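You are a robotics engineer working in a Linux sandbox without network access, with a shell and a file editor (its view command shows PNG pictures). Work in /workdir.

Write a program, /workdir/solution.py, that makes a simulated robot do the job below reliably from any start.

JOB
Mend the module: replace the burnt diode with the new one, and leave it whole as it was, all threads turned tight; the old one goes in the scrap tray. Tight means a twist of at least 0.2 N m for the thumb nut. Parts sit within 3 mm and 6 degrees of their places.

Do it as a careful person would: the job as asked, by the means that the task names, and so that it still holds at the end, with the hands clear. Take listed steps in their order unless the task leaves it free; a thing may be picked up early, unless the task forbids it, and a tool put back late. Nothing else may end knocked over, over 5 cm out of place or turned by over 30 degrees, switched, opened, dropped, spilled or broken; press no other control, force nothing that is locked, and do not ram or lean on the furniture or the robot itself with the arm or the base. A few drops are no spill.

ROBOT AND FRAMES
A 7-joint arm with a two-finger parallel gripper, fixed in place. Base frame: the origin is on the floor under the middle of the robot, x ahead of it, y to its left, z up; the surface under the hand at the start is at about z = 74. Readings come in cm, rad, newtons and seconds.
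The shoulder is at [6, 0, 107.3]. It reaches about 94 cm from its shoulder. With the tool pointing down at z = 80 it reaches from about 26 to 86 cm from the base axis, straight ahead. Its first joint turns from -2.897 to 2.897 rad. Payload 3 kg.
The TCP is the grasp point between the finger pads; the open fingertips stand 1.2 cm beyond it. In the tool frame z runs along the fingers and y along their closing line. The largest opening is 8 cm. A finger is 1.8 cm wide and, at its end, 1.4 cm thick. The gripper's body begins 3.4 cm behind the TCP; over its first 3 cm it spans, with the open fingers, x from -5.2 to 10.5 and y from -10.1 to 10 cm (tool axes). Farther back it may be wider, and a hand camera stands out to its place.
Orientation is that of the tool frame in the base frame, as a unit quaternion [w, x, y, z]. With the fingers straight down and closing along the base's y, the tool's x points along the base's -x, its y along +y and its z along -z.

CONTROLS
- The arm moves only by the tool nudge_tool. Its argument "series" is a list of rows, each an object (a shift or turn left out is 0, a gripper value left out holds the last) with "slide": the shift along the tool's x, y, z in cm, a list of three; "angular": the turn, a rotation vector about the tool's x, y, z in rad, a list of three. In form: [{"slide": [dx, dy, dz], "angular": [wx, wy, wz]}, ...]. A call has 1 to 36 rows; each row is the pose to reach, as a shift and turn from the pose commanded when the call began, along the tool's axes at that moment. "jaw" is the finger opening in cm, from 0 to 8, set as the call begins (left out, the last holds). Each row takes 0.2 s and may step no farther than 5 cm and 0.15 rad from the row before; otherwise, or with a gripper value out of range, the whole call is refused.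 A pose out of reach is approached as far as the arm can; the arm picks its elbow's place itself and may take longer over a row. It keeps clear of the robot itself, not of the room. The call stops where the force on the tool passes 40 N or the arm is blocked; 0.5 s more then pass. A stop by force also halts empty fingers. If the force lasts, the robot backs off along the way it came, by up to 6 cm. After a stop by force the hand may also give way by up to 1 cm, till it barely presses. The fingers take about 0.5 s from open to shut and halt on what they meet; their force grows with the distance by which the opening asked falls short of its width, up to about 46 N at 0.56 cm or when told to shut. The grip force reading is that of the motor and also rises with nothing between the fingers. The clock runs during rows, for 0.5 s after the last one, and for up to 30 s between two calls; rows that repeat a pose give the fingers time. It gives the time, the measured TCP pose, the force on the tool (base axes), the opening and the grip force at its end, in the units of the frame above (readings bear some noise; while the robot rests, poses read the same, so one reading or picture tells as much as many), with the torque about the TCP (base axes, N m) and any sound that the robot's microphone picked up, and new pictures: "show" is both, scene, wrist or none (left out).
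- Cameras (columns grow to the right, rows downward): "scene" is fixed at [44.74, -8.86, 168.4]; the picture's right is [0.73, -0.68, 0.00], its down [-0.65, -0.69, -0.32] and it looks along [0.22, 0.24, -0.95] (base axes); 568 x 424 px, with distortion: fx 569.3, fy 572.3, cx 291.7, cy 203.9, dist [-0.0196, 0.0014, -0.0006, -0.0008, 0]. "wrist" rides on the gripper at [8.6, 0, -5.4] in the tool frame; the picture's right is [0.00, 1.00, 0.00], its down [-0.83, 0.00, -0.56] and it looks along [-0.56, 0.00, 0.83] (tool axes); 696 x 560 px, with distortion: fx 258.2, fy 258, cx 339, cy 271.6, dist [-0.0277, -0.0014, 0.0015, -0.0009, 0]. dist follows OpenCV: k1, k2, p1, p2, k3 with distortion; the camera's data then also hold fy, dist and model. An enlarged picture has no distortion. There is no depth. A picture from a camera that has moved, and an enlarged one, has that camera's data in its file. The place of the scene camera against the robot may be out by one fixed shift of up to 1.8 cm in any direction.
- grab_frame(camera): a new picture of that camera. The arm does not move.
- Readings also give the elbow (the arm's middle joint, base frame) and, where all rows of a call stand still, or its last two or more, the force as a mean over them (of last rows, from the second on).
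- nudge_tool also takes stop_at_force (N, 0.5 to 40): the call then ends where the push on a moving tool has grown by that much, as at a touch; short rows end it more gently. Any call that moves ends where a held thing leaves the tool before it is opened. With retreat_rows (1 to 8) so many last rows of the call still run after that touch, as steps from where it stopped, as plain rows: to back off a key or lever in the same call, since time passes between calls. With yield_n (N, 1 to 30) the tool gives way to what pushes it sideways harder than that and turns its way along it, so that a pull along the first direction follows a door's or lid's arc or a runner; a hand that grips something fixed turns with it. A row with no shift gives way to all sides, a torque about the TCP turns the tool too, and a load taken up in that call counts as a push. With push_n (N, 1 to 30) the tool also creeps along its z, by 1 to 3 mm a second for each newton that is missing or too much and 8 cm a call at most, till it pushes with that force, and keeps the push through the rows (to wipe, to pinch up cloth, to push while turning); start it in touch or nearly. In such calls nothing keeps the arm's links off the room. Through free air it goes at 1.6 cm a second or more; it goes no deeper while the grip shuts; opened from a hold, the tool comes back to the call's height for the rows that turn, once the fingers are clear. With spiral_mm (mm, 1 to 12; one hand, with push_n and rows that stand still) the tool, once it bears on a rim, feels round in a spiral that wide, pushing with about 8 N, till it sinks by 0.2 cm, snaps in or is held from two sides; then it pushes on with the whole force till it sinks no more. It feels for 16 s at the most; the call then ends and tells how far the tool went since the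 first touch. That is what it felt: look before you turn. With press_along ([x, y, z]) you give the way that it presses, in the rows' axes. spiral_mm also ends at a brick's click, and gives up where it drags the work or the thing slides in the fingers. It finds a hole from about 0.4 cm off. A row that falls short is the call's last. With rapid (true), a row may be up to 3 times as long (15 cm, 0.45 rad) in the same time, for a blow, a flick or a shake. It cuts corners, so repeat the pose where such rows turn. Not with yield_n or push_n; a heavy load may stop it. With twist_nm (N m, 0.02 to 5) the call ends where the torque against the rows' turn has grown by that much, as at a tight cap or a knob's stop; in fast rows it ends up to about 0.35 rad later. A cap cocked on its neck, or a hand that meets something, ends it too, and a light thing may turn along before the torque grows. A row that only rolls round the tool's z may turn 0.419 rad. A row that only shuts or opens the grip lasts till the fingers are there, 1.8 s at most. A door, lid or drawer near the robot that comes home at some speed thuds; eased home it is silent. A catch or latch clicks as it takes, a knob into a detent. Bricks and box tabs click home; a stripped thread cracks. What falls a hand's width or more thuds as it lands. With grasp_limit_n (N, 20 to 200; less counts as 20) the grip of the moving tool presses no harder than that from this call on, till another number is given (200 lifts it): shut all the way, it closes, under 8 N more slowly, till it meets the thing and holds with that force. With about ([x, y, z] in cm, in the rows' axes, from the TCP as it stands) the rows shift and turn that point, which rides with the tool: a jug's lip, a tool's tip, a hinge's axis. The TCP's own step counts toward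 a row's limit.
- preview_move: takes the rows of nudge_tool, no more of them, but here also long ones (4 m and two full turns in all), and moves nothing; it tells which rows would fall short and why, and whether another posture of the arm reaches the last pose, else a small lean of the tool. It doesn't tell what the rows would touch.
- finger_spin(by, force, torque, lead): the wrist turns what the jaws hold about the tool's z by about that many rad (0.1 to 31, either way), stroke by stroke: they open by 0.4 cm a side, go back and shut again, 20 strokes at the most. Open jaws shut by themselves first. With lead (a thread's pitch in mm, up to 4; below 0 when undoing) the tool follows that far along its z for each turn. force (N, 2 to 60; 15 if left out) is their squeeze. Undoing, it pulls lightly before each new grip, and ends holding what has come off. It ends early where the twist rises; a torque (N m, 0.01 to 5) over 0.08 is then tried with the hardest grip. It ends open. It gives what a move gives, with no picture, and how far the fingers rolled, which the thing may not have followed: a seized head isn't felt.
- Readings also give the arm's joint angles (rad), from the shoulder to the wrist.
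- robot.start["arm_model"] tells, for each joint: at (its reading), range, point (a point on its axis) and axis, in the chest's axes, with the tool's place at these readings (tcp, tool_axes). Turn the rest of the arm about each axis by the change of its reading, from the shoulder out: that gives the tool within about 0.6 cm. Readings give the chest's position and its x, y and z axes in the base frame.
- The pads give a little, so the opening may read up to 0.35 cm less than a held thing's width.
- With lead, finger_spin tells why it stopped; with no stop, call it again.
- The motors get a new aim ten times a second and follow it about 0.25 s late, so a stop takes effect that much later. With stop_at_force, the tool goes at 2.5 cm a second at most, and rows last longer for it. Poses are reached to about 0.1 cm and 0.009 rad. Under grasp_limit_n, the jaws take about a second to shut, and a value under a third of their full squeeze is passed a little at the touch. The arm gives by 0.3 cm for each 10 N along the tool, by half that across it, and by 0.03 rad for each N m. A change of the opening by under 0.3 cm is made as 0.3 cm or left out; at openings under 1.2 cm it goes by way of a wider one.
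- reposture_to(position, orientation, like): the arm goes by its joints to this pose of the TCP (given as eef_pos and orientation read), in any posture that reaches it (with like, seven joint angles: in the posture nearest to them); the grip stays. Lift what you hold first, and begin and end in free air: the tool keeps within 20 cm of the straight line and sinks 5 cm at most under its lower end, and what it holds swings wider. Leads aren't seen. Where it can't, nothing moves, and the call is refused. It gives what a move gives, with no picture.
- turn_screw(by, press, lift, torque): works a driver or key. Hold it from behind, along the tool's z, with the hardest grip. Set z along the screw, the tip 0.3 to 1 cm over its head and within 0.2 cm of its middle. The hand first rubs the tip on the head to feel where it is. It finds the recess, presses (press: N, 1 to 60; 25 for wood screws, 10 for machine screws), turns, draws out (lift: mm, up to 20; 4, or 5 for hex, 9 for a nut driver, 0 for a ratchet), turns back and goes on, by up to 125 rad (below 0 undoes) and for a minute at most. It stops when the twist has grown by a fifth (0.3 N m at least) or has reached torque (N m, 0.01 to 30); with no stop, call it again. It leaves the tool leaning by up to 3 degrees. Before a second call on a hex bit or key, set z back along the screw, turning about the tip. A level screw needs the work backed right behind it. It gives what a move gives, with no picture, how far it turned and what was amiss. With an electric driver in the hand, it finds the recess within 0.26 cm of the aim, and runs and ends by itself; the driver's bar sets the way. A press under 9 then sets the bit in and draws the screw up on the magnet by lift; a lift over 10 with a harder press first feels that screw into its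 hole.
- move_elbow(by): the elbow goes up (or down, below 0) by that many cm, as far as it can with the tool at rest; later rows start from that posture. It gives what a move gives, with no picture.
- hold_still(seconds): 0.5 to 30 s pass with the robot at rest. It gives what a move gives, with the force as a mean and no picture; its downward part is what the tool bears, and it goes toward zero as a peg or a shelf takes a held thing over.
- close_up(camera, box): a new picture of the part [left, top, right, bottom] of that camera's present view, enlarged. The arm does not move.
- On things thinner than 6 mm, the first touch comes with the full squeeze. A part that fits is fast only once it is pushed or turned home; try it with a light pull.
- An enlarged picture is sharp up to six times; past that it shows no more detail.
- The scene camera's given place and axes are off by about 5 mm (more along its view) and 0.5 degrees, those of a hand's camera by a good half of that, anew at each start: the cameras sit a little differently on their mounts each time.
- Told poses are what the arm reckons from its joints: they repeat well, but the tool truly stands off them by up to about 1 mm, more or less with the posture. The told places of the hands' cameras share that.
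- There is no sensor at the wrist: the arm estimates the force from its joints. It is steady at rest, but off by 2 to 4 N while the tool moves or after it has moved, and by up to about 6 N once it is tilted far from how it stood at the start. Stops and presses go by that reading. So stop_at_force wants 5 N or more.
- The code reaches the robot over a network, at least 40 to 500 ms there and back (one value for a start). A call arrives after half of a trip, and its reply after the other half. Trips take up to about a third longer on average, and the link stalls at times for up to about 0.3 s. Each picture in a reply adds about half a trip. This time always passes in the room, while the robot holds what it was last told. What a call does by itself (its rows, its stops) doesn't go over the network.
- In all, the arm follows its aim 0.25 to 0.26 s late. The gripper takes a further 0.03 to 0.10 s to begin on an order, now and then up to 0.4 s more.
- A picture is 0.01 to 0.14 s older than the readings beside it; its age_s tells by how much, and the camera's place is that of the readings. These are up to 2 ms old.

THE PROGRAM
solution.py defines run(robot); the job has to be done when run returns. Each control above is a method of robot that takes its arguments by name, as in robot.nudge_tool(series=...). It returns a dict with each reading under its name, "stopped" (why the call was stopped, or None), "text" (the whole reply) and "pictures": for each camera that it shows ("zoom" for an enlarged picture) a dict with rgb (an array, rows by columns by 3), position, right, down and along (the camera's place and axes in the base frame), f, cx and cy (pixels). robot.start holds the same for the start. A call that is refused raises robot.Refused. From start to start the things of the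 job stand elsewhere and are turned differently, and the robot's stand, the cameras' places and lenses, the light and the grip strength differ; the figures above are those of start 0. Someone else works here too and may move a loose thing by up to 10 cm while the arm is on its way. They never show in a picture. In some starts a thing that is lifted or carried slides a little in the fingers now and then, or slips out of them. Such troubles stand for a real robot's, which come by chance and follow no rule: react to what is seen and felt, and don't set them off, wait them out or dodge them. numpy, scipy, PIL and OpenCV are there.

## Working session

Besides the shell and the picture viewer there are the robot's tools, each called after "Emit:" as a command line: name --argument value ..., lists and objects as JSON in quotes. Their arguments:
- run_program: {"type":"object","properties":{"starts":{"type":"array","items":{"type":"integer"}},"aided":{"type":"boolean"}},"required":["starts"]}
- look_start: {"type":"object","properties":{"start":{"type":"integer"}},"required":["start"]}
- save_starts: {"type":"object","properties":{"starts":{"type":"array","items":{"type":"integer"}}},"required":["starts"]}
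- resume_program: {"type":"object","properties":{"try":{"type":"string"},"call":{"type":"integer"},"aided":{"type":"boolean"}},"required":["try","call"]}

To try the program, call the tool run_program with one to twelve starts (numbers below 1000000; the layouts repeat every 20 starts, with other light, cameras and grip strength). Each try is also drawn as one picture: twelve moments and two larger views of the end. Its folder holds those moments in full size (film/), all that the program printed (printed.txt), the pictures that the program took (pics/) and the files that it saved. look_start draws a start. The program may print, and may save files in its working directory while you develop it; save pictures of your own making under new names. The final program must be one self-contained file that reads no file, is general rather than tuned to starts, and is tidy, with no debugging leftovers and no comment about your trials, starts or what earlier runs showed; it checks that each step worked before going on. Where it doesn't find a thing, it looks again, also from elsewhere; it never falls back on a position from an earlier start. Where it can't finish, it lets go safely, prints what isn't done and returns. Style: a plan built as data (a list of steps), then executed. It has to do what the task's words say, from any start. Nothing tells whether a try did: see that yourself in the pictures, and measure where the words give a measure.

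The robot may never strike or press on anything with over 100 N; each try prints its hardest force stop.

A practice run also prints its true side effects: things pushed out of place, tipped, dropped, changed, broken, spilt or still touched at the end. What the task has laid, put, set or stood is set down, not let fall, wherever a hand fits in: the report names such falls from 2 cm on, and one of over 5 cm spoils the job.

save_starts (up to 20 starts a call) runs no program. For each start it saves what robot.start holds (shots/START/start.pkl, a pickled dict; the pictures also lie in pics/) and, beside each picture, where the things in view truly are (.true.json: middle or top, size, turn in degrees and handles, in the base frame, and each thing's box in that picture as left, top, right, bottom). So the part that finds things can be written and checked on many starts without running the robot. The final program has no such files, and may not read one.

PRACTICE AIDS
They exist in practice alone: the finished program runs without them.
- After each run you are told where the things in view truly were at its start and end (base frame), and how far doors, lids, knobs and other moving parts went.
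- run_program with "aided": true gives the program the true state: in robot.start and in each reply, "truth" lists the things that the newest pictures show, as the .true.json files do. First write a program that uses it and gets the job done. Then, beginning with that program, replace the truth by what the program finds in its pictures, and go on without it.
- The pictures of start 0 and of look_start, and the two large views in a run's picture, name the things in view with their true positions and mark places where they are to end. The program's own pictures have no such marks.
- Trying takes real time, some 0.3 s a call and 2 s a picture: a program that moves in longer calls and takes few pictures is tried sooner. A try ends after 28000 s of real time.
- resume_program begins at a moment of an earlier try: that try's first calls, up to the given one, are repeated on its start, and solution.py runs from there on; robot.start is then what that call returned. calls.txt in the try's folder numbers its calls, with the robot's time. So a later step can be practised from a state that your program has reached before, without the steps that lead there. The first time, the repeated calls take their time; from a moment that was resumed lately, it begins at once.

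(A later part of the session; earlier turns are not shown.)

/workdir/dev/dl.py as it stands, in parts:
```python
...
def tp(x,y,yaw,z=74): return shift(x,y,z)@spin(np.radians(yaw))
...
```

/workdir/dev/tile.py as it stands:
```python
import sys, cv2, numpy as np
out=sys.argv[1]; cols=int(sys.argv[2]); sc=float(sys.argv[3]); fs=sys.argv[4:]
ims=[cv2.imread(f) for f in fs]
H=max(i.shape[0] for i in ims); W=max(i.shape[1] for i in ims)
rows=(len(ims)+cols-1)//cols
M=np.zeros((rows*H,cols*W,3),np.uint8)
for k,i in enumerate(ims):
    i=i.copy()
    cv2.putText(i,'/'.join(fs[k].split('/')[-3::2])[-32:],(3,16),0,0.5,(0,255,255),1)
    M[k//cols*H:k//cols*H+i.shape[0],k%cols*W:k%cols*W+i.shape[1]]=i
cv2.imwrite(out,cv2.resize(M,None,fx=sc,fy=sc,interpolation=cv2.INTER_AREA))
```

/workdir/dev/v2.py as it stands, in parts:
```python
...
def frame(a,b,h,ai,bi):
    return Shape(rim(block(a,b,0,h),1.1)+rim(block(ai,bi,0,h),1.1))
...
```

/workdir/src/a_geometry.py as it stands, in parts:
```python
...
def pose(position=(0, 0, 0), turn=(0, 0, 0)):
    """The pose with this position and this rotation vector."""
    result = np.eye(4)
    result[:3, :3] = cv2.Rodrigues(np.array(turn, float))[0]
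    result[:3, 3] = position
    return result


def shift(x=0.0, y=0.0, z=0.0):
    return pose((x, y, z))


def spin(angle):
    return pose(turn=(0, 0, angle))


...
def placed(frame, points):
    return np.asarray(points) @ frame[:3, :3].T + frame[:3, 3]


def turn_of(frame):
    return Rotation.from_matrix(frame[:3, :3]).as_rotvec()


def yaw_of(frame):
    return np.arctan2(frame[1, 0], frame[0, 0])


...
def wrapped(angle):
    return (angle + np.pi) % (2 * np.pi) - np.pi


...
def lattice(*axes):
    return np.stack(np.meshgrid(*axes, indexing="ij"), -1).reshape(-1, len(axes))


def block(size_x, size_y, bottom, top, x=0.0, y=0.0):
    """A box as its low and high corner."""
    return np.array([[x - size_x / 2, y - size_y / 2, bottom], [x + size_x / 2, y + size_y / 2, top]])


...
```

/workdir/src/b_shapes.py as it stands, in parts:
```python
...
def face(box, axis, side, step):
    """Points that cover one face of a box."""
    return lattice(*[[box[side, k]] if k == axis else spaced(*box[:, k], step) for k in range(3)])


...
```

View /workdir/dev/t.png

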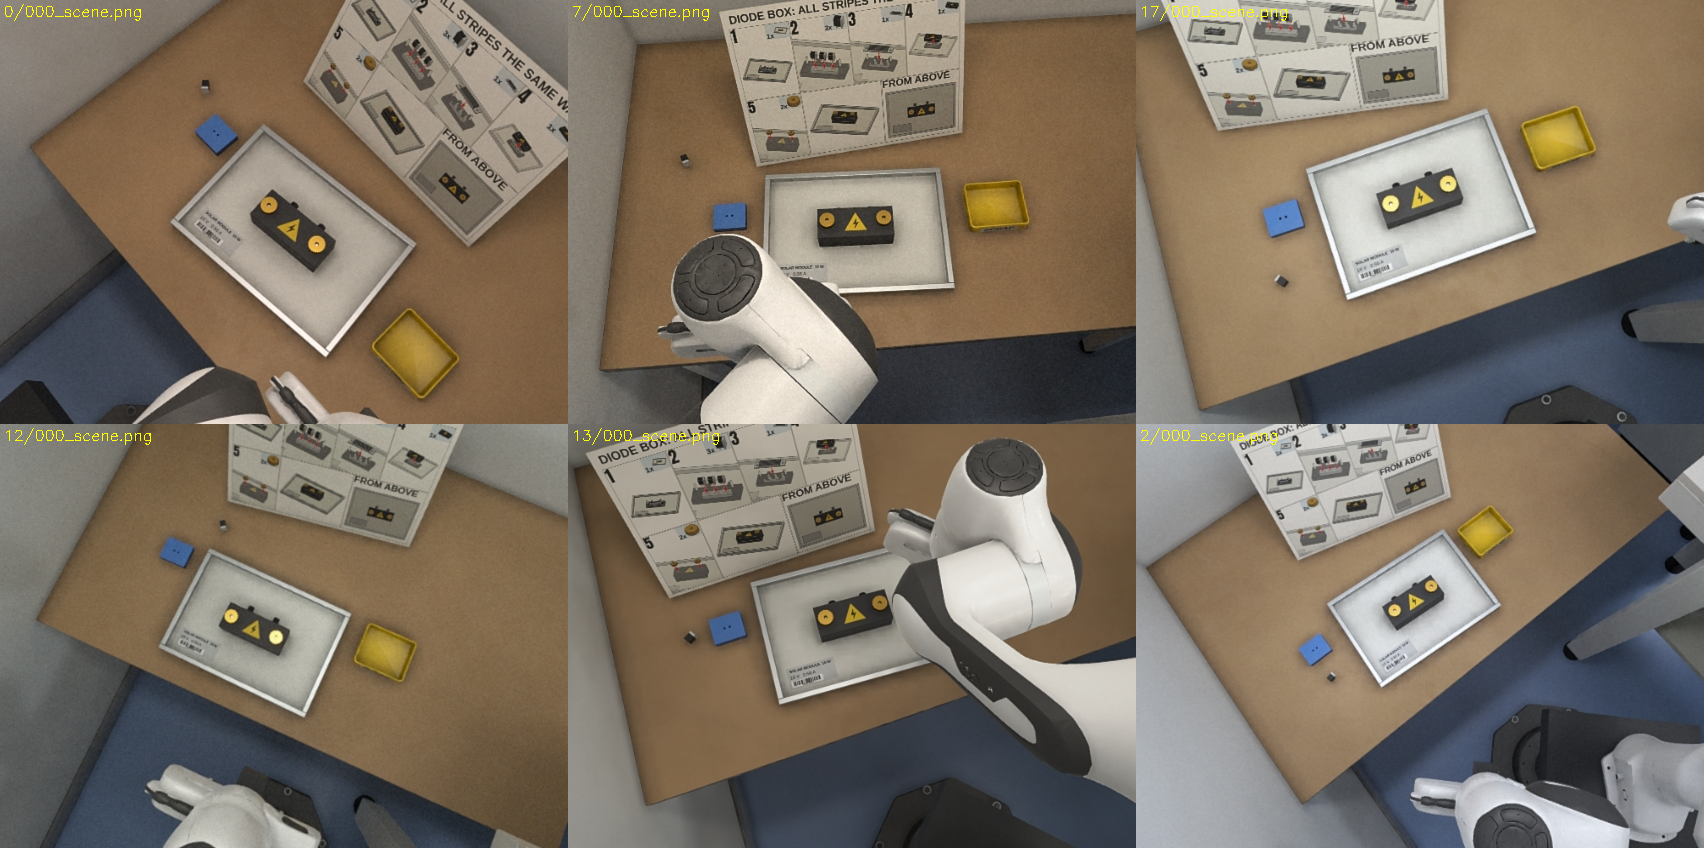

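```bash
cd /workdir/dev && cat > l1.py <<'E'
from dl import *
for s in range(20):
    d=pickle.load(open(f'../shots/{s}/start.pkl','rb'))
    tr={t['name']:t for t in json.load(open(f'../shots/{s}/pics/000_scene.true.json'))['things'] if 'centre' in t}
    m=tr['upturned module']; M=tp(*m['centre'][:2],m['yaw']); di=tr['diode']
    print(s,m['centre'][:2],m['yaw'],'dio',di['centre'],di['yaw'],di['tilt'],'uv',placed(inverse(M),di['centre'])[:2].round(1),'rel',round(di['yaw']-m['yaw']),'r',round(length(np.array(di['centre'][:2])-(6,0)),1),'tcp',d['eef_pos'],np.array(d['orientation']),np.array(d['joint angles']).round(2), d['chest position'])
print(d.keys()); print(d['arm_model']); print(d['text'][:1500])
E
python l1.py; cd /workdir; python dev/tile.py dev/t.png 4 0.62 runs/005_start0/pics/000_wrist.png runs/005_start0/pics/117_zoom.png runs/005_start0/pics/215_zoom.png runs/005_start0/pics/229_zoom.png runs/005_start0/pics/248_zoom.png runs/005_start0/pics/251_zoom.png runs/006_start0/pics/268_zoom.png runs/006_start0/pics/271_zoom.png runs/006_start0/pics/281_zoom.png runs/006_start0/pics/291_zoom.png runs/006_start0/pics/307_zoom.png runs/006_start0/pics/328_zoom.png
```

```text
0 [63.1, 10.0] -84.0 dio [70.5, 41.1, 75.3] -135.0 0 uv [-30.2  10.6] rel -51 r 76.5 tcp [45.1, -16.65, 98.56] [0. 0. 1. 0.] [ 0.15 -0.29 -0.56  2.58 -0.21  0.82 -0.25] [0.0, 0.02, 107.3]
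1 [33.3, 59.3] -43.0 dio [0.9, 63.3, 75.3] -71.0 0 uv [-26.4 -19.2] rel -28 r 63.5 tcp [-0.38, 39.81, 98.56] [0. 0. 1. 0.] [ 1.08 -0.39  0.67  2.64  0.32  0.84  1.48] [-0.0, 0.01, 107.28]
2 [36.6, 55.3] -49.0 dio [17.4, 71.7, 75.3] -33.0 0 uv [-25.   -3.7] rel 16 r 72.6 tcp [-0.19, 39.55, 99.38] [0. 0. 1. 0.] [ 1.07 -0.42  0.67  2.64  0.34  0.87  1.47] [0.01, -0.01, 107.31]
3 [38.8, 43.2] -45.0 dio [29.7, 72.5, 75.3] 159.0 0 uv [-27.2  14.3] rel 204 r 76.3 tcp [50.46, 15.58, 100.83] [ 0.    -0.001  1.     0.   ] [ 0.33 -0.15  0.    2.41  0.    0.88  0.34] [0.0, 0.01, 107.31]
4 [36.4, 58.4] -45.0 dio [20.8, 83.5, 75.3] -160.0 0 uv [-28.8   6.7] rel -115 r 84.8 tcp [-3.2, 45.97, 108.1] [0. 0. 1. 0.] [ 0.73 -0.44  0.95  2.3   0.39  1.14  1.46] [0.01, -0.0, 107.31]
5 [37.8, 57.7] -33.0 dio [30.3, 81.1, 75.3] 117.0 0 uv [-19.   15.5] rel 150 r 84.7 tcp [-3.28, 40.94, 104.84] [ 0.    -0.001  1.     0.   ] [ 1.12 -0.45  0.64  2.5   0.31  1.03  1.55] [0.0, 0.02, 107.32]
6 [43.0, 57.3] -47.0 dio [24.2, 80.4, 75.3] 157.0 0 uv [-29.7   2. ] rel 204 r 82.4 tcp [-1.33, 38.05, 103.58] [0.    0.001 1.    0.   ] [ 1.22 -0.52  0.53  2.62  0.3   1.    1.52] [0.01, 0.0, 107.3]
7 [61.2, 19.4] -92.0 dio [78.2, 51.6, 75.3] -159.0 0 uv [-32.8  15.9] rel -67 r 88.7 tcp [37.2, 31.13, 101.15] [0. 0. 1. 0.] [ 0.77 -0.24  0.02  2.5   0.    0.88  0.78] [-0.0, -0.02, 107.31]
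8 [31.2, 49.5] -52.0 dio [37.6, 68.7, 75.3] 134.0 0 uv [-11.2  16.9] rel 186 r 75.6 tcp [34.42, 44.15, 107.54] [0. 0. 1. 0.] [ 0.99 -0.07  0.    2.14  0.    1.07  1.  ] [-0.01, 0.02, 107.3]
9 [41.7, 47.3] -41.0 dio [26.2, 61.3, 75.3] -100.0 0 uv [-20.9   0.4] rel -59 r 64.5 tcp [44.81, 23.12, 103.75] [0. 0. 1. 0.] [ 0.52 -0.25  0.02  2.44  0.    0.95  0.53] [0.01, -0.0, 107.29]
10 [68.3, 18.3] -88.0 dio [78.5, 46.9, 75.3] -4.0 0 uv [-28.2  11.2] rel 84 r 86.3 tcp [38.48, 40.65, 100.6] [0.    0.001 1.    0.   ] [ 0.89 -0.    0.    2.25  0.    0.89  0.9 ] [-0.02, -0.01, 107.3]
11 [22.9, 55.3] -47.0 dio [6.4, 67.4, 75.3] 141.0 0 uv [-20.1  -3.8] rel 188 r 67.4 tcp [4.86, 40.7, 101.36] [0.    0.001 1.    0.   ] [ 0.75 -0.52  0.84  2.58  0.46  0.97  1.25] [0.03, -0.01, 107.28]
12 [62.0, 24.6] -91.0 dio [80.3, 40.9, 75.3] -144.0 0 uv [-16.6  18. ] rel -53 r 84.8 tcp [37.27, 12.42, 106.62] [0. 0. 1. 0.] [ 0.98 -0.78 -0.55  2.69 -0.4   1.19  0.73] [0.01, -0.01, 107.29]
13 [35.3, 49.5] -48.0 dio [18.6, 74.7, 75.3] -13.0 0 uv [-29.9   4.5] rel 35 r 75.8 tcp [40.42, 36.54, 99.77] [ 0.     0.     1.    -0.001] [ 0.78 -0.04  0.03  2.32  0.    0.86  0.82] [-0.01, 0.0, 107.29]
14 [30.9, 65.7] -44.0 dio [10.6, 75.9, 75.3] -71.0 0 uv [-21.7  -6.8] rel -27 r 76.0 tcp [38.01, 30.1, 105.3] [-0.001  0.     1.     0.   ] [ 1.1  -0.32 -0.34  2.45 -0.12  1.    0.85] [0.01, -0.04, 107.29]
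15 [36.7, 56.7] -50.0 dio [23.6, 81.6, 75.3] 30.0 0 uv [-27.5   6. ] rel 80 r 83.5 tcp [50.44, 20.27, 102.73] [0. 0. 1. 0.] [ 0.42 -0.12  0.    2.33  0.    0.93  0.43] [-0.01, -0.01, 107.29]
16 [42.1, 56.3] -40.0 dio [24.8, 80.7, 75.3] 79.0 0 uv [-28.9   7.6] rel 119 r 82.9 tcp [18.29, 45.02, 102.42] [ 0.     0.     1.    -0.001] [ 1.29 -0.18  0.02  2.41  0.    0.92  1.3 ] [0.01, 0.01, 107.3]
17 [36.4, 64.1] -44.0 dio [13.8, 78.7, 75.3] 79.0 0 uv [-26.4  -5.2] rel 123 r 79.1 tcp [42.79, 22.85, 100.16] [0. 0. 1. 0.] [ 0.55 -0.25  0.01  2.54  0.    0.85  0.55] [-0.01, -0.0, 107.3]
18 [32.2, 44.3] -51.0 dio [30.0, 79.6, 75.3] -70.0 0 uv [-28.8  20.5] rel -19 r 83.1 tcp [8.54, 45.52, 105.51] [0. 0. 1. 0.] [ 1.16 -0.27  0.34  2.4   0.1   1.    1.43] [0.01, -0.0, 107.28]
19 [34.0, 66.6] -47.0 dio [15.6, 80.3, 75.3] 153.0 0 uv [-22.6  -4.1] rel 200 r 80.9 tcp [33.18, 35.15, 106.1] [ 0.    -0.001  1.     0.   ] [ 0.83 -0.3   0.08  2.42  0.03  1.02  0.89] [0.02, -0.02, 107.29]
dict_keys(['stopped', 'text', 'clock', 'eef_pos', 'orientation', 'wrist_force', 'wrist_torque', 'grip_width', 'finger_force', 'joint angles', 'elbow', 'chest position', 'chest axes', 'pictures', 'arm_model'])
{'at': [0.8299, -0.2988, 0.07889, 2.42112, 0.02705, 1.01875, 0.88994], 'range': [[-2.86234, 2.86234], [-1.72788, 1.72788], [-2.86234, 2.86234], [0.10472, 3.03687], [-2.86234, 2.86234], [-0.57596, 3.12414], [-3.64774, 2.07694]], 'point': [[6.0, 0.0, 0.0], [6.0, 0.0, 0.0], [-0.28, -6.87, 30.2], [4.55, -0.63, 32.62], [27.64, 28.3, 19.5], [27.64, 28.3, 19.5], [33.17, 35.15, 8.8]], 'axis': [[0.0, 0.0, 1.0], [-0.7379, 0.6749, 0.0], [-0.1987, -0.2173, 0.9557], [-0.7864, 0.6173, -0.0232], [0.5352, 0.6621, -0.5245], [-0.7778, 0.6285, -0.0002], [0.0, -0.0002, -1.0]], 'slides': [False, False, False, False, False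, False, False], 'tcp': [33.17, 35.15, -1.2], 'tool_axes': [[-1.0, -0.0012, 0.0], [-0.0012, 1.0, -0.0002], [0.0, -0.0002, -1.0]]}
clock: 0.0
eef_pos: [33.18, 35.15, 106.1]
orientation: [0.0, -0.001, 1.0, 0.0]
wrist_force: [0.0, 0.0, 0.0]
wrist_torque: [0.0, 0.0, 0.0]
grip_width: 7.99
finger_force: 0.2
joint angles: [0.831, -0.298, 0.079, 2.421, 0.028, 1.019, 0.89]
elbow: [4.6, -0.6, 139.9]
chest position: [0.02, -0.02, 107.29]
chest axes: [[1.0, 0.0004, 0.0], [-0.0004, 1.0, 0.0], [0.0, 0.0, 1.0]]
```

View /workdir/dev/t.png

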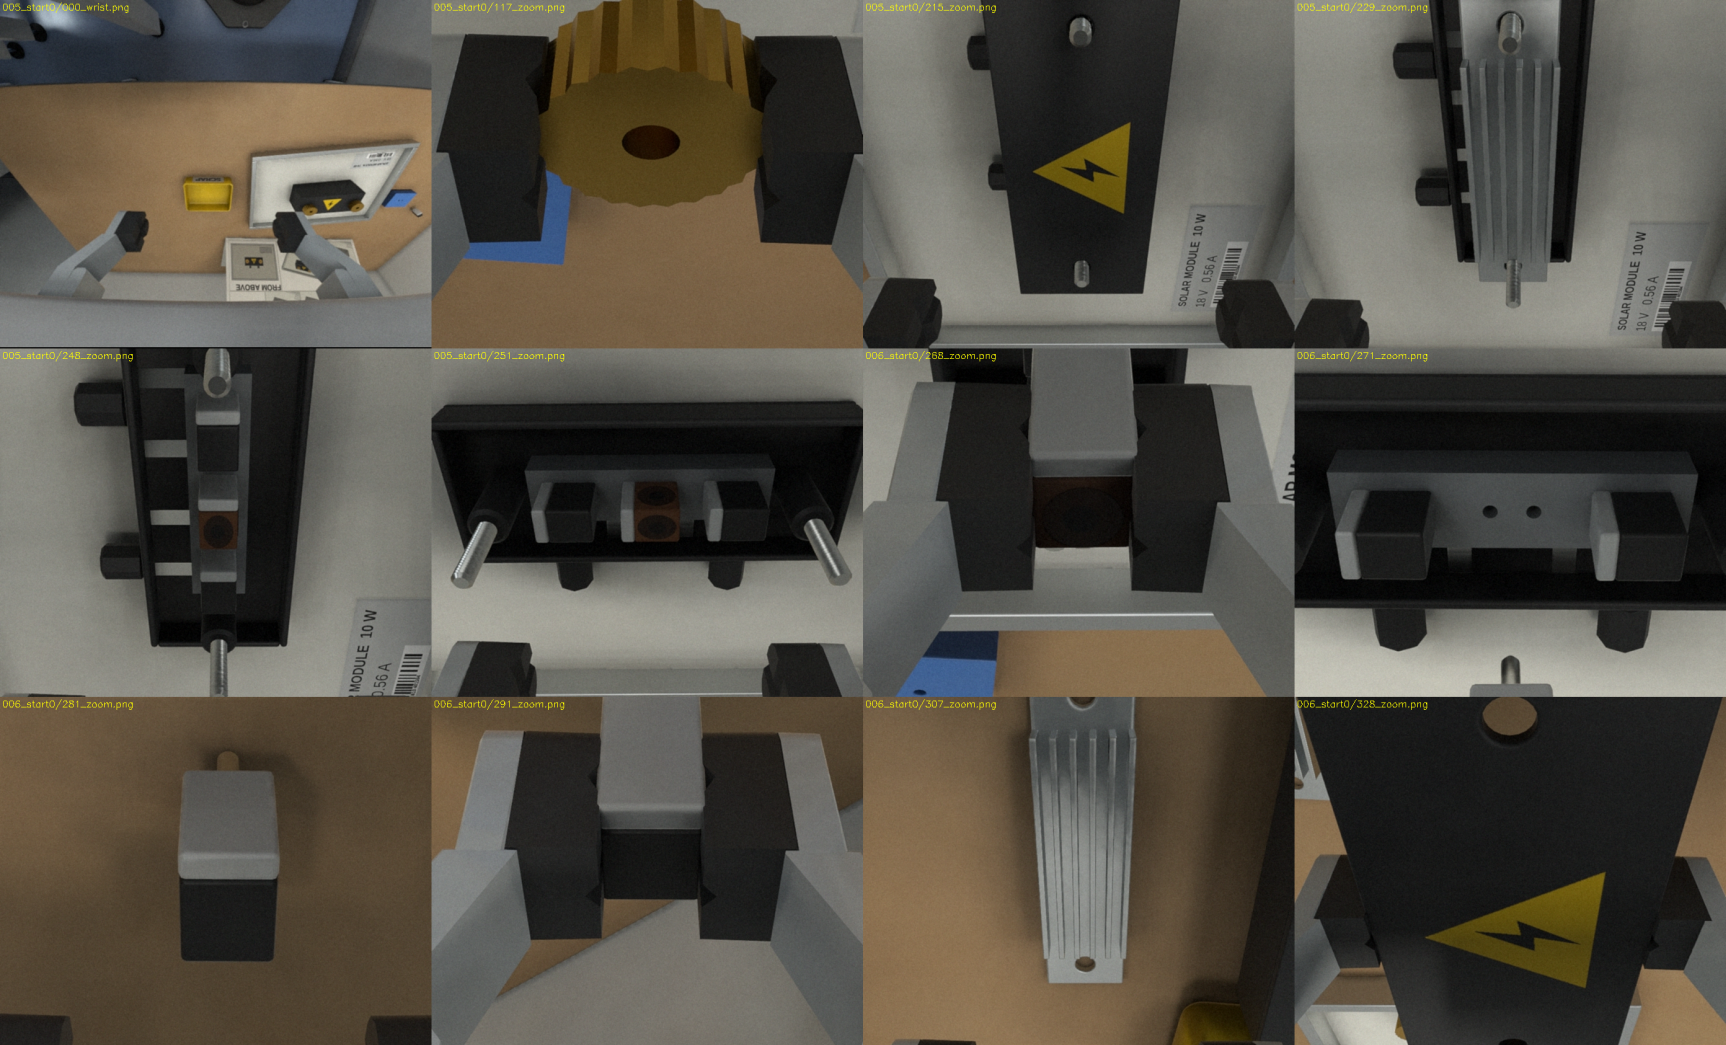

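```bash
cd /workdir && cat > src/d_arm.py <<'E'
# ---------------------------------------------------------------------------------------------
# The arm. A stance is a tool pose as six numbers: position, heading (where the wrist camera
# faces, seen from above) and lean (a turn about the base's x and y).
# ---------------------------------------------------------------------------------------------

SHOULDER = np.array([6.0, 0.0, 107.3])
WRIST_BEHIND, WRIST_ASIDE, WRIST_REACH = 20.7, 8.8, 70.9
ROLL_MIDDLE, ROLL_PLAY = -0.785, 2.5
DOWNWARD = np.diag([-1.0, 1.0, -1.0, 1.0])
TOUCH = 6.0


class Trouble(Exception):
    """Something did not go as it should."""


def tool_at(stance):
    return pose(stance[:3], (*stance[4:], 0)) @ spin(stance[3]) @ DOWNWARD


def stance_of(tool):
    lean = np.cross(-UP, tool[:3, 2]) / np.sinc(lean_of(tool) / np.pi)
    return np.array([*tool[:3, 3], yaw_of(pose(turn=-lean) @ tool @ DOWNWARD), *lean[:2]])


def lean_of(tools):
    return np.arccos(np.clip(-tools[..., 2, 2], -1, 1))


def bearing(point):
    return np.arctan2(point[1] - SHOULDER[1], point[0] - SHOULDER[0])


def posture(tools):
    """For tool poses, the distance from shoulder to wrist and the last joint's angle from mid-range."""
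    out = tools[..., :3, 3] - WRIST_BEHIND * tools[..., :3, 2] - SHOULDER
    x, y, z = np.einsum("...ij,...i->j...", tools[..., :3, :3], out)
    return np.hypot(np.hypot(x, y) - WRIST_ASIDE, z), wrapped(np.arctan2(y, -x) - ROLL_MIDDLE)


def reachable(tools):
    stretch, roll = posture(tools)
    return (stretch < WRIST_REACH) & (stretch > 28) & (np.abs(roll) < ROLL_PLAY)


def upright_tool(position, roll):
    """The tool pointing straight down, with the last joint so far from mid-range."""
    return tool_at([*position, bearing(position) - ROLL_MIDDLE - roll, 0, 0])


def finger_boxes(opening):
    parts = ((1.8, 0.0, 1.4, -1.2, 1.2), (2.0, 0.3, 2.4, -2.4, -1.2), (2.2, 0.0, 3.6, -3.7, -2.4))
    return [block(wide, outer - inner, back, front, y=side * (opening + inner + outer) / 2)
            for wide, inner, outer, back, front in parts for side in (-1, 1)]


PALM = block(6.4, 20.2, -12, -3.6)
HAND_BOXES = [block(10.4, 20.2, -12, -3.6), block(6.5, 8, -12, -3.6, x=8.2), block(12, 12, -32, -12)]


def surface(box, step):
    """Points on all faces of a box, edges included."""
    axes = [np.linspace(low, high, int(np.ceil((high - low) / step)) + 1) for low, high in box.T]
    points = lattice(*axes)
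    return points[np.isclose(points[:, None], box).any((1, 2))]


HAND_POINTS = np.vstack([surface(box, 3.0) for box in HAND_BOXES]
                        + [face(box, 2, 1, 1.0) for box in HAND_BOXES[:2]])


def hand_points(opening):
    return np.vstack([HAND_POINTS, *(surface(box, 0.8) for box in finger_boxes(opening))])


def eased(stances, step):
    """Tool poses, one for each row, that run along a line of stances and start and end gently."""
    changes = np.diff(stances, axis=0)
    rows = np.maximum(length(changes[:, :3], axis=1) / step,
                      (np.abs(changes[:, 3]) + length(changes[:, 4:], axis=1)) / 0.14)
    marks = np.concatenate([[0], np.cumsum(rows + 1e-6)])
    count = int(np.ceil(min(marks[-1] + 2, 3 * marks[-1])))
    paces = np.minimum(np.minimum(np.arange(1, count + 1), np.arange(count, 0, -1)), 3)
    times = np.cumsum(paces) / paces.sum() * marks[-1]
    return [tool_at(stance) for stance in np.transpose([np.interp(times, marks, numbers) for numbers in stances.T])]


class Arm:
    """Moves the tool to absolute poses and keeps the latest readings."""

    def __init__(self, robot):
        self.robot = robot
        self.carrying = False
        self._read(robot.start)
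        self.aim = self.frame

    def _read(self, reply):
        w, x, y, z = reply["orientation"]
        self.frame = pose(reply["eef_pos"], Rotation.from_quat((x, y, z, w)).as_rotvec())
        self.opening = reply["grip_width"]
        self.roll = reply["joint angles"][6] - ROLL_MIDDLE

    def _order(self, control, **arguments):
        reply = control(**arguments)
        self._read(reply)
        if reply["stopped"] or gap(self.aim, self.frame)[0] > 0.8 or gap(self.aim, self.frame)[1] > 0.08:
            self.aim = self.frame
        if self.carrying and self.opening < 0.5:
            self.carrying = False
            raise Trouble("it slipped out of the fingers")
        return reply

    def _send(self, steps, **options):
        """One call with rows given as (shift, turn) from the commanded pose."""
        self.aim = self.aim @ pose(*steps[-1])
        series = [{"slide": list(map(float, slide)), "angular": list(map(float, turn))} for slide, turn in steps]
        return self._order(self.robot.nudge_tool, series=series, **options)

    def follow(self, tools, **options):
        """Run through tool poses. Tells whether the last one was reached without a stop."""
        while tools:
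            steps = [(step[:3, 3], turn_of(step)) for step in inverse(self.aim) @ tools[:36]]
            steps = list(itertools.takewhile(lambda step: length(step[1]) < 2.9, steps))
            self._send(steps, **options)
            if self.aim is self.frame:
                return False
            tools = tools[len(steps):]
        return True

    def line_to(self, target):
        """The stances here and at a target, with the turn between them inside the last joint's range."""
        start, end = stance_of(self.aim), stance_of(target)
        turn = wrapped(bearing(end) - bearing(start)) - (posture(target)[1] - self.roll)
        end[3] = start[3] + turn + wrapped(end[3] - start[3] - turn)
        return np.array([start, end])

    def move(self, target, step=2.0, **options):
        if not self.follow(eased(self.line_to(target), step), **options):
            raise Trouble("the arm was held up")

    def rise(self, height, step=1.5):
        self.move(shift(z=height) @ self.aim, step)

    def settle(self, target):
        """Move to a pose, then take out what the readings show to be left."""
        for _ in range(3):
            self.follow(eased(self.line_to(target), 1.5) + [target])
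            distance, angle = gap(self.frame, target)
            if distance < 0.06 and angle < 0.01:
                return
            self.aim = self.frame

    def feel_down(self, target, beyond=0.0):
        """Sink to a pose, and so far beyond it, until something is touched. Tells whether it was."""
        near, end = shift(z=0.6) @ target, shift(z=-beyond) @ target
        high = self.aim[2, 3] > near[2, 3]
        quick = eased(self.line_to(near), 0.5) if high else []
        first = stance_of(near if high else self.aim)
        last = stance_of(end)
        last[3] = first[3] + wrapped(last[3] - first[3])
        return not self.follow(quick + eased(np.array([first, last]), 0.2), stop_at_force=TOUCH)

    def press_down(self, force):
        """Push straight down, feeling round for a way in if there is none."""
        along = (-self.frame[2, :3]).tolist()
        reply = self._order(self.robot.nudge_tool, series=[{}] * 10, push_n=force, spiral_mm=3, press_along=along)
        self.aim = self.frame
        return reply

    def set_jaw(self, opening):
        self.carrying = False
        self._send([(np.zeros(3), np.zeros(3))], jaw=float(np.clip(opening, 0, 8)))

    def stroke(self, angle, advance, opening, **options):
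        """Set the fingers, then roll about the tool's z while advancing along it."""
        count = int(np.ceil(abs(angle) / 0.4))
        shares = np.arange(count + 1) / count
        return self._send([((0, 0, advance * share), (0, 0, angle * share)) for share in shares],
                          jaw=opening, **options)

    def spin_fingers(self, **arguments):
        reply = self._order(self.robot.finger_spin, **arguments)
        self.aim = self.frame
        return reply


E
cat > dev/e4.py <<'E'
np.set_printoptions(precision=3, suppress=True, linewidth=200)
def run(robot):
    arm=Arm(robot); T={}
    def look():
        r=robot.grab_frame(camera='scene')
        for t in r['truth']:
            if 'centre' in t: T.setdefault(t['name'],[]); 
        return [t for t in r['truth'] if 'centre' in t]
    def say(tag,r):
        print(tag,'|',r['text'].split('chest axes')[1].split('\n',1)[1:],r['eef_pos'],'F',r['wrist_force'],'T',r['wrist_torque'],r['grip_width'],r['finger_force'],'q7',r['joint angles'][6],'t',r['clock'])
    def nuts():
        r=robot.grab_frame(camera='wrist'); print('   ',[(t['name'][:5],t['centre'],t['yaw']) for t in r['truth'] if t['name'] in('thumb nut','upturned module')])
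    tr={t['name']:t for t in robot.start['truth'] if 'centre' in t}
    m=tr['upturned module']; M=shift(*m['centre'][:2],74)@spin(np.radians(m['yaw'])); my=yaw_of(M)
    if m['centre'][0]>60:
        P=placed(M,(45,-4,0)); h=bearing(P)
        arm.move(tool_at([*P[:2],98,h,0,0]),3)
        for deg in (0,-20,-30,-40,-50,-60,30,40,50,60,70):
            hh=h if deg<=0 else h+np.pi*0.9
            t=tool_at([*P[:2],84,hh,0,0])@pose(turn=(0,np.radians(deg),0))
            try:
                arm.move(shift(z=2)@t,3)
                hit=arm.follow(eased(arm.line_to(shift(z=-10)@t),0.45),stop_at_force=7)
                r=robot.hold_still(seconds=0.5); print('lean',deg,hit,'h',r['eef_pos'][2]-74,'cam up',(arm.frame[:3,0])[2],r['wrist_force'],r['wrist_torque'],posture(arm.frame),arm.roll)
                if deg in(-40,60): robot.close_up(camera='scene',box=[0,0,568,424])
                arm.move(shift(z=2)@t,2)
            except Trouble as e: print('trouble',deg,e)
        return
    n=placed(M,(5,0,6.95))
    arm.move(upright_tool(n+[0,0,6],2.3),3,jaw=3.7); arm.settle(upright_tool(n,2.3)); nuts()
    say('loosen',arm.stroke(-4.6,0,2.3)); nuts()
    say('back',arm.stroke(4.6,0,3.7))
    try:
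        say('loosen adv',arm.stroke(-4.6,-0.07,2.3)); nuts()
    except robot.Refused as e:
        print('refused',e); arm.aim=arm.frame; say('loosen',arm.stroke(-4.6,0,2.3))
    say('open',arm.stroke(0.01,0,3.7))
    say('tight tw',arm.stroke(4.6,0,2.3,twist_nm=0.2)); nuts()
    say('back',arm.stroke(-2.3-arm.roll,0,3.7))
    say('spin',arm.spin_fingers(by=12,force=20,lead=1.0,torque=0.3)); nuts()
    say('spin2',arm.spin_fingers(by=12,force=20,lead=1.0,torque=0.3)); nuts()
    say('back',arm.stroke(-arm.roll,0,3.7))
    say('grip',arm.stroke(0.01,0,0))
    for k in range(10):
        r=arm._send([((0,0,0),(0,0,0.01*j)) for j in (1,2,3,3,3)]); print('   tw',r['wrist_torque'][2],arm.roll)
        if abs(r['wrist_torque'][2])>0.6: break
    nuts(); say('open',arm.stroke(0.01,0,3.7)); arm.rise(6)
    print('\n'*10)
E
cat src/[a-d]*.py dev/e4.py > solution.py; cat runs/006_start0/pics/291_zoom.json
```

```text
{"position": [64.32, 35.13, 89.44], "right": [-0.707, 0.7072, -0.0004], "down": [0.5847, 0.5849, 0.5622], "along": [0.3978, 0.3973, -0.8269], "f": 1276.7, "cx": 349.8, "cy": -287.9, "age_s": 0.04}
```

Emit:
run_program --starts '[0,3,9,11]' --aided true

```text
start 0: the program ran to its end; ended at 111 s after 45 calls; force stops 0; side effects: none; picture: runs/007_start0/film.png
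truly, at the start (base frame, cm): upturned module middle [63.1, 10.0, 77.1], turned -84.0 degrees; diode box lid middle [63.1, 10.0, 77.8], turned -84.0 degrees; diode middle [70.5, 41.1, 75.3], turned -135.0 degrees; thumb nut middle [62.6, 14.9, 80.1], turned -84.0 degrees; thumb nut middle [63.7, 5.0, 80.1], turned -84.0 degrees; scrap tray top [63.8, -17.2, 74.4], turned -90.0 degrees; scrap tray middle [63.8, -17.2, 75.4], turned -90.0 degrees
truly, at the end (base frame, cm): upturned module middle [63.1, 10.0, 77.1], turned -84.0 degrees; diode box lid middle [63.1, 10.0, 77.8], turned -84.0 degrees; diode middle [70.5, 41.1, 75.3], turned -135.0 degrees; thumb nut middle [62.6, 14.9, 80.1], turned -84.0 degrees; thumb nut middle [63.7, 5.0, 80.1], turned -84.0 degrees; scrap tray top [63.8, -17.2, 74.4], turned -90.0 degrees; scrap tray middle [63.8, -17.2, 75.4], turned -90.0 degrees
lean 0 False h 1.2199999999999989 cam up 0.003318661566576309 [-0.3, -0.4, -0.3] [0.04, -0.01, -0.14] (np.float64(60.06152180105434), np.float64(0.7834371974378613)) 0.48100000000000004
lean -20 False h 1.5 cam up -0.34425467654228215 [0.4, 0.1, 0.7] [0.15, -0.05, -0.17] (np.float64(54.46089042003421), np.float64(0.7836368367181694)) 0.22000000000000008
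lean -30 False h 1.5100000000000051 cam up -0.494444655492663 [0.5, 1.3, 1.3] [0.13, 0.0, -0.26] (np.float64(53.012359491841046), np.float64(0.7890951701107403)) 0.04300000000000004
lean -40 False h 2.4000000000000057 cam up -0.6428206111110556 [0.7, 1.1, 1.3] [0.13, 0.11, -0.27] (np.float64(51.912558990898866), np.float64(0.7925878015588874)) -0.04799999999999993
lean -50 False h 11.36 cam up -0.7692116682786947 [2.0, 1.0, 2.2] [0.15, 0.16, -0.42] (np.float64(48.665451349811356), np.float64(0.7704971641651177)) 0.7010000000000001
trouble -60 the arm was held up
lean 30 False h 1.4899999999999949 cam up 0.4994300636670331 [-0.8, 2.2, 2.7] [0.1, 0.02, -0.23] (np.float64(53.2385979484685), np.float64(-1.8673100395226179)) -0.896
lean 40 False h 1.519999999999996 cam up 0.6448356927224422 [-0.6, 1.4, 1.7] [0.27, 0.0, -0.26] (np.float64(52.44271500134901), np.float64(-1.7357787196876249)) 0.10799999999999998
lean 50 False h 1.4699999999999989 cam up 0.7630853884327922 [0.0, 1.8, 1.2] [0.13, -0.01, -0.32] (np.float64(52.362971549892606), np.float64(-1.4725021104483855)) 0.43900000000000006
lean 60 False h 2.239999999999995 cam up 0.8645131387313378 [0.4, 1.8, 0.9] [0.14, -0.04, -0.32] (np.float64(52.13702865071048), np.float64(-1.0485181719003167)) 0.5840000000000001
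lean 70 False h 3.3499999999999943 cam up 0.9394396782385945 [0.6, 1.3, 2.2] [0.35, 0.11, -0.35] (np.float64(51.65885859730105), np.float64(-0.5017973969873393)) 0.661

start 3: the program ran to its end; ended at 152 s after 33 calls; force stops 0; side effects: none; picture: runs/007_start3/film.png
truly, at the start (base frame, cm): upturned module middle [38.8, 43.2, 77.1], turned -45.0 degrees; diode box lid middle [38.8, 43.2, 77.8], turned -45.0 degrees; diode middle [29.7, 72.5, 75.3], turned 159.0 degrees; thumb nut middle [35.2, 46.7, 80.1], turned -45.0 degrees; thumb nut middle [42.3, 39.7, 80.1], turned -45.0 degrees; scrap tray top [60.8, 29.4, 74.4], turned -45.0 degrees; scrap tray middle [60.8, 29.4, 75.4], turned -45.0 degrees
truly, at the end (base frame, cm): upturned module middle [38.6, 43.1, 77.1], turned -46.0 degrees; diode box lid middle [38.6, 43.1, 77.8], turned -46.0 degrees; diode middle [29.7, 72.5, 75.3], turned 159.0 degrees; thumb nut middle [35.1, 46.7, 80.1], turned -46.0 degrees; thumb nut middle [42.1, 39.5, 80.1], turned -68.0 degrees; scrap tray top [60.8, 29.4, 74.4], turned -45.0 degrees; scrap tray middle [60.8, 29.4, 75.4], turned -45.0 degrees; diode holder middle [26.8, 66.2, 74.8], turned -45.0 degrees; leaflet middle [65.5, 68.4, 87.3], turned -49.0 degrees
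    [('uptur', [38.8, 43.2, 77.1], -45.0), ('thumb', [35.2, 46.7, 80.1], -45.0), ('thumb', [42.3, 39.7, 80.1], -45.0)]
loosen | [] [42.28, 39.62, 81.05] F [-3.2, -3.6, -0.7] T [0.08, 0.25, -0.15] 2.54 14.9 q7 -2.454 t 11.4
    [('uptur', [38.8, 43.1, 77.1], -45.0), ('thumb', [35.2, 46.6, 80.1], -45.0), ('thumb', [42.3, 39.6, 80.2], -136.0)]
back | [] [42.32, 39.61, 81.04] F [-1.7, -0.5, -0.4] T [0.09, -0.07, -0.16] 3.74 0.0 q7 1.613 t 15.4
loosen adv | [] [42.37, 39.67, 81.13] F [0.7, 0.9, -1.0] T [0.08, 0.0, -0.16] 2.54 17.1 q7 -2.457 t 18.9
    [('uptur', [38.8, 43.1, 77.1], -45.0), ('thumb', [35.2, 46.6, 80.1], -45.0), ('thumb', [42.3, 39.6, 80.3], 117.0)]
open | [] [42.33, 39.63, 81.02] F [-1.4, -0.6, -2.2] T [0.06, -0.09, -0.01] 3.74 0.1 q7 -2.447 t 20.3
tight tw | [] [42.33, 39.64, 80.95] F [-0.8, 0.9, -2.6] T [-0.06, -0.01, -0.07] 2.54 12.6 q7 1.616 t 24.6
    [('uptur', [38.8, 43.1, 77.1], -45.0), ('thumb', [35.3, 46.6, 80.1], -45.0), ('thumb', [42.4, 39.6, 80.2], -147.0)]
back | [] [42.36, 39.59, 81.03] F [-0.4, -0.4, -0.9] T [0.05, 0.04, -0.01] 3.76 0.0 q7 -2.532 t 29.1
spin | ['fingers rolled: 12.008\nstrokes: 6'] [42.21, 39.4, 81.2] F [-0.8, -0.9, -1.0] T [0.17, -0.1, -0.21] 4.09 0.1 q7 1.614 t 78.5
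    [('uptur', [38.7, 43.1, 77.1], -46.0), ('thumb', [35.2, 46.7, 80.1], -46.0), ('thumb', [42.2, 39.5, 80.1], -66.0)]
spin2 | ['fingers rolled: 7.138\nstrokes: 5\nstopped: the twist at the wrist rose to the torque asked for'] [42.08, 39.48, 81.26] F [-0.8, -0.2, -0.2] T [0.02, -0.14, -0.01] 4.05 0.1 q7 -1.0 t 128.9
    [('uptur', [38.6, 43.1, 77.1], -46.0), ('thumb', [35.1, 46.7, 80.1], -46.0), ('thumb', [42.1, 39.5, 80.1], -66.0)]
back | [] [42.07, 39.48, 81.26] F [-0.6, -0.5, -0.1] T [0.15, 0.07, -0.14] 3.76 0.1 q7 -0.805 t 130.3
grip | [] [42.07, 39.5, 81.26] F [0.2, 0.1, -0.2] T [0.13, -0.12, 0.0] 2.6 43.2 q7 -0.805 t 131.6
   tw 0.1 0.008000000000000007
   tw 0.06 0.026000000000000023
   tw -0.06 0.05900000000000005
   tw 0.0 0.08500000000000008
   tw 0.05 0.11099999999999999
   tw -0.13 0.14300000000000002
   tw -0.01 0.16900000000000004
   tw -0.12 0.19700000000000006
   tw -0.14 0.22499999999999998
   tw -0.28 0.254
    [('uptur', [38.6, 43.1, 77.1], -46.0), ('thumb', [35.1, 46.7, 80.1], -46.0), ('thumb', [42.1, 39.5, 80.1], -68.0)]
open | [] [42.06, 39.52, 81.23] F [-1.4, -1.6, 0.1] T [0.22, -0.2, -0.07] 3.74 0.0 q7 -0.522 t 150.2

start 9: the program ran to its end; ended at 151 s after 33 calls; force stops 0; side effects: none; picture: runs/007_start9/film.png
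truly, at the start (base frame, cm): upturned module middle [41.7, 47.3, 77.1], turned -41.0 degrees; diode box lid middle [41.7, 47.3, 77.8], turned -41.0 degrees; diode middle [26.2, 61.3, 75.3], turned -100.0 degrees; thumb nut middle [37.9, 50.6, 80.1], turned -41.0 degrees; thumb nut middle [45.5, 44.0, 80.1], turned -41.0 degrees; scrap tray top [64.3, 33.0, 74.4], turned -45.0 degrees; scrap tray middle [64.3, 33.0, 75.4], turned -45.0 degrees
truly, at the end (base frame, cm): upturned module middle [41.7, 47.2, 77.1], turned -42.0 degrees; diode box lid middle [41.7, 47.2, 77.8], turned -42.0 degrees; diode middle [26.2, 61.3, 75.3], turned -100.0 degrees; thumb nut middle [37.9, 50.6, 80.1], turned -42.0 degrees; thumb nut middle [45.4, 43.9, 80.1], turned -70.0 degrees; scrap tray top [64.3, 33.0, 74.4], turned -45.0 degrees; scrap tray middle [64.3, 33.0, 75.4], turned -45.0 degrees; leaflet middle [64.2, 69.3, 87.3], turned -64.0 degrees; diode holder middle [30.4, 69.7, 74.8], turned -45.0 degrees
    [('uptur', [41.7, 47.3, 77.1], -41.0), ('thumb', [37.9, 50.6, 80.1], -41.0), ('thumb', [45.5, 44.0, 80.1], -41.0)]
loosen | [] [45.42, 44.02, 81.0] F [-3.6, -1.8, 2.2] T [0.01, -0.14, 0.03] 2.54 24.1 q7 -2.505 t 12.4
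    [('uptur', [41.7, 47.3, 77.1], -41.0), ('thumb', [37.9, 50.6, 80.1], -41.0), ('thumb', [45.4, 44.0, 80.2], -136.0)]
back | [] [45.48, 44.02, 80.92] F [-1.3, -0.5, -0.6] T [0.05, -0.37, 0.05] 3.73 0.1 q7 1.592 t 17.4
loosen adv | [] [45.43, 44.05, 81.05] F [-1.5, -1.5, 3.4] T [-0.12, -0.13, 0.04] 2.54 24.8 q7 -2.505 t 21.2
    [('uptur', [41.7, 47.3, 77.1], -41.0), ('thumb', [37.9, 50.6, 80.1], -41.0), ('thumb', [45.5, 44.0, 80.3], 118.0)]
open | [] [45.47, 44.06, 80.96] F [0.2, -1.6, 0.8] T [0.01, -0.04, 0.08] 3.73 0.2 q7 -2.498 t 23.2
tight tw | [] [45.45, 44.08, 80.9] F [-0.6, 0.4, -3.7] T [0.02, -0.19, 0.04] 2.54 24.5 q7 1.59 t 28.2
    [('uptur', [41.7, 47.3, 77.1], -41.0), ('thumb', [37.9, 50.6, 80.1], -41.0), ('thumb', [45.5, 44.0, 80.2], -146.0)]
back | [] [45.43, 44.06, 80.98] F [-1.1, -1.5, 0.0] T [0.11, 0.0, -0.09] 3.75 0.0 q7 -2.564 t 33.2
spin | ['fingers rolled: 9.442\nstrokes: 5\nstopped: the twist at the wrist rose to the torque asked for'] [45.51, 44.03, 80.95] F [0.2, -0.5, -1.2] T [0.08, -0.09, 0.03] 4.1 0.0 q7 0.155 t 75.8
    [('uptur', [41.7, 47.3, 77.1], -41.0), ('thumb', [38.0, 50.6, 80.1], -41.0), ('thumb', [45.5, 44.0, 80.1], -62.0)]
spin2 | ['fingers rolled: 6.039\nstrokes: 6\nstopped: the twist at the wrist rose to the torque asked for'] [45.46, 43.97, 80.91] F [-0.7, -0.6, 0.5] T [0.07, -0.07, 0.1] 4.02 0.0 q7 -0.929 t 124.6
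    [('uptur', [41.7, 47.3, 77.1], -41.0), ('thumb', [38.0, 50.6, 80.1], -41.0), ('thumb', [45.5, 44.0, 80.1], -64.0)]
back | [] [45.47, 43.97, 80.92] F [-0.5, -0.6, 0.6] T [0.03, -0.05, 0.04] 3.7 0.1 q7 -0.801 t 126.4
grip | [] [45.46, 43.98, 80.93] F [-1.5, -2.0, 1.2] T [0.13, -0.16, 0.4] 2.54 49.7 q7 -0.801 t 127.8
   tw 0.25 0.01200000000000001
   tw 0.3 0.040000000000000036
   tw 0.22 0.062000000000000055
   tw 0.24 0.09000000000000008
   tw 0.33 0.11699999999999999
   tw 0.23 0.14300000000000002
   tw 0.21 0.17100000000000004
   tw 0.18 0.19300000000000006
   tw 0.22 0.22100000000000009
   tw 0.1 0.247
    [('uptur', [41.7, 47.2, 77.1], -42.0), ('thumb', [37.9, 50.6, 80.1], -42.0), ('thumb', [45.4, 43.9, 80.1], -70.0)]
open | [] [45.43, 44.01, 80.88] F [-0.2, -1.0, -0.9] T [0.05, -0.14, 0.02] 3.7 0.0 q7 -0.52 t 148.4

start 11: the program ran to its end; ended at 157 s after 31 calls; force stops 0; side effects: none; picture: runs/007_start11/film.png
truly, at the start (base frame, cm): upturned module middle [22.9, 55.3, 77.1], turned -47.0 degrees; diode box lid middle [22.9, 55.3, 77.8], turned -47.0 degrees; diode middle [6.4, 67.4, 75.3], turned 141.0 degrees; thumb nut middle [19.5, 58.9, 80.1], turned -47.0 degrees; thumb nut middle [26.3, 51.6, 80.1], turned -47.0 degrees; scrap tray top [43.1, 40.0, 74.4], turned -45.0 degrees; diode holder middle [9.2, 76.8, 74.8], turned -45.0 degrees
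truly, at the end (base frame, cm): upturned module middle [23.0, 55.2, 77.1], turned -48.0 degrees; diode box lid middle [23.0, 55.2, 77.8], turned -48.0 degrees; diode middle [6.4, 67.4, 75.3], turned 141.0 degrees; thumb nut middle [19.7, 58.9, 80.1], turned -48.0 degrees; thumb nut middle [26.3, 51.4, 80.1], turned -77.0 degrees; scrap tray middle [43.1, 40.0, 75.4], turned -45.0 degrees; leaflet middle [43.4, 76.5, 87.3], turned -51.0 degrees; diode holder middle [9.2, 76.8, 74.8], turned -45.0 degrees
    [('uptur', [22.9, 55.3, 77.1], -47.0), ('thumb', [19.5, 58.9, 80.1], -47.0), ('thumb', [26.3, 51.6, 80.1], -47.0)]
loosen | [] [26.31, 51.69, 81.0] F [-2.8, -2.2, 0.1] T [0.18, -0.12, 0.04] 2.55 18.2 q7 -2.347 t 10.0
    [('uptur', [22.9, 55.3, 77.1], -47.0), ('thumb', [19.5, 59.0, 80.1], -47.0), ('thumb', [26.3, 51.7, 80.2], -151.0)]
back | [] [26.3, 51.65, 80.96] F [-1.2, -0.6, 0.1] T [-0.11, 0.02, 0.06] 3.74 0.0 q7 1.934 t 14.3
loosen adv | [] [26.27, 51.64, 81.03] F [0.1, -1.4, -0.1] T [-0.01, -0.06, -0.06] 2.6 23.3 q7 -2.349 t 17.8
    [('uptur', [22.9, 55.3, 77.1], -47.0), ('thumb', [19.5, 59.0, 80.1], -47.0), ('thumb', [26.3, 51.7, 80.3], 111.0)]
open | [] [26.27, 51.64, 81.03] F [-0.2, -1.4, 0.2] T [0.08, 0.0, -0.09] 3.69 0.0 q7 -2.339 t 19.9
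tight tw | ['stopped in row 12: the torque grew by the amount asked; the commanded pose is now the measured one'] [26.35, 51.65, 81.0] F [-1.2, -2.9, 1.0] T [0.1, -0.08, 0.12] 2.6 24.3 q7 1.189 t 24.4
    [('uptur', [22.9, 55.3, 77.1], -47.0), ('thumb', [19.5, 59.0, 80.1], -47.0), ('thumb', [26.3, 51.7, 80.2], -106.0)]
back | [] [26.37, 51.65, 80.99] F [-1.2, -0.9, -0.7] T [-0.11, 0.06, -0.01] 3.69 0.0 q7 -2.834 t 28.6
spin | ['fingers rolled: 12.008\nstrokes: 5'] [26.3, 51.63, 80.98] F [0.3, -2.3, 1.2] T [0.26, 0.22, 0.02] 4.13 0.1 q7 -0.527 t 72.9
    [('uptur', [23.0, 55.3, 77.1], -48.0), ('thumb', [19.6, 59.0, 80.1], -48.0), ('thumb', [26.3, 51.6, 80.1], -68.0)]
spin2 | ['fingers rolled: 4.992\nstrokes: 7\nstopped: the twist at the wrist rose to the torque asked for'] [26.31, 51.48, 81.04] F [-0.3, -1.8, 1.0] T [0.15, 0.02, 0.04] 4.13 0.0 q7 -2.749 t 129.5
    [('uptur', [23.0, 55.2, 77.1], -48.0), ('thumb', [19.6, 59.0, 80.1], -48.0), ('thumb', [26.3, 51.5, 80.1], -70.0)]
back | [] [26.39, 51.5, 81.05] F [-0.2, -2.5, -1.3] T [0.17, 0.05, 0.05] 3.74 0.1 q7 -1.021 t 132.2
grip | [] [26.32, 51.49, 81.08] F [-0.5, -3.6, 0.7] T [0.25, 0.0, 0.4] 2.55 42.1 q7 -1.026 t 133.7
   tw 0.33 -0.21199999999999997
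   tw 0.48 -0.18699999999999994
   tw 0.42 -0.15899999999999992
   tw 0.43 -0.133
   tw 0.25 -0.10299999999999998
   tw 0.24 -0.08099999999999996
   tw 0.35 -0.052999999999999936
   tw 0.21 -0.027999999999999914
   tw 0.13 0.0
   tw 0.2 0.02200000000000002
    [('uptur', [23.0, 55.2, 77.1], -48.0), ('thumb', [19.6, 58.9, 80.1], -48.0), ('thumb', [26.3, 51.4, 80.1], -77.0)]
open | [] [26.28, 51.53, 81.05] F [-0.4, -2.5, 0.5] T [0.2, 0.18, 0.07] 3.72 0.1 q7 -0.74 t 154.9
```

```bash
cd /workdir && cat > dev/e5.py <<'E'
np.set_printoptions(precision=3, suppress=True, linewidth=200)
def run(robot):
    arm=Arm(robot)
    def say(tag,r):
        t=robot.grab_frame(camera='wrist')['truth']
        m=[x for x in t if x['name']=='upturned module'][0]
        print(tag,'|',r['text'].split('chest axes')[1].split('\n',1)[1:],r['eef_pos'][2],'Tz',r['wrist_torque'][2],'t',r['clock'],m['centre'][:2],m['yaw'],[(x['yaw']-m['yaw'],x['centre'][2]) for x in t if x['name']=='thumb nut'])
        return shift(*m['centre'][:2],74)@spin(np.radians(m['yaw']))
    m=[t for t in robot.start['truth'] if t['name']=='upturned module'][0]; M=shift(*m['centre'][:2],74)@spin(np.radians(m['yaw']))
    for u,tests in ((5,[(50,.45)]),(-5,[(50,.3),(50,.45),(60,.7),(60,1.5)])):
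        n=placed(M,(u,0,6.95))
        arm.move(upright_tool(n+[0,0,6],2.3),3,jaw=3.7); arm.settle(upright_tool(n,2.3))
        arm.stroke(-4.6 if u>0 else -1.5,-0.03,2.3); M=say('loose',arm.stroke(0.01,0,3.7))
        for F,T in tests:
            M=say(f'spin {F} {T}',arm.spin_fingers(by=8 if u>0 else 4,force=F,lead=1.0,torque=T))
        arm.rise(6)
E
cat src/[a-d]*.py dev/e5.py > solution.py
```

```text
(no output)
```

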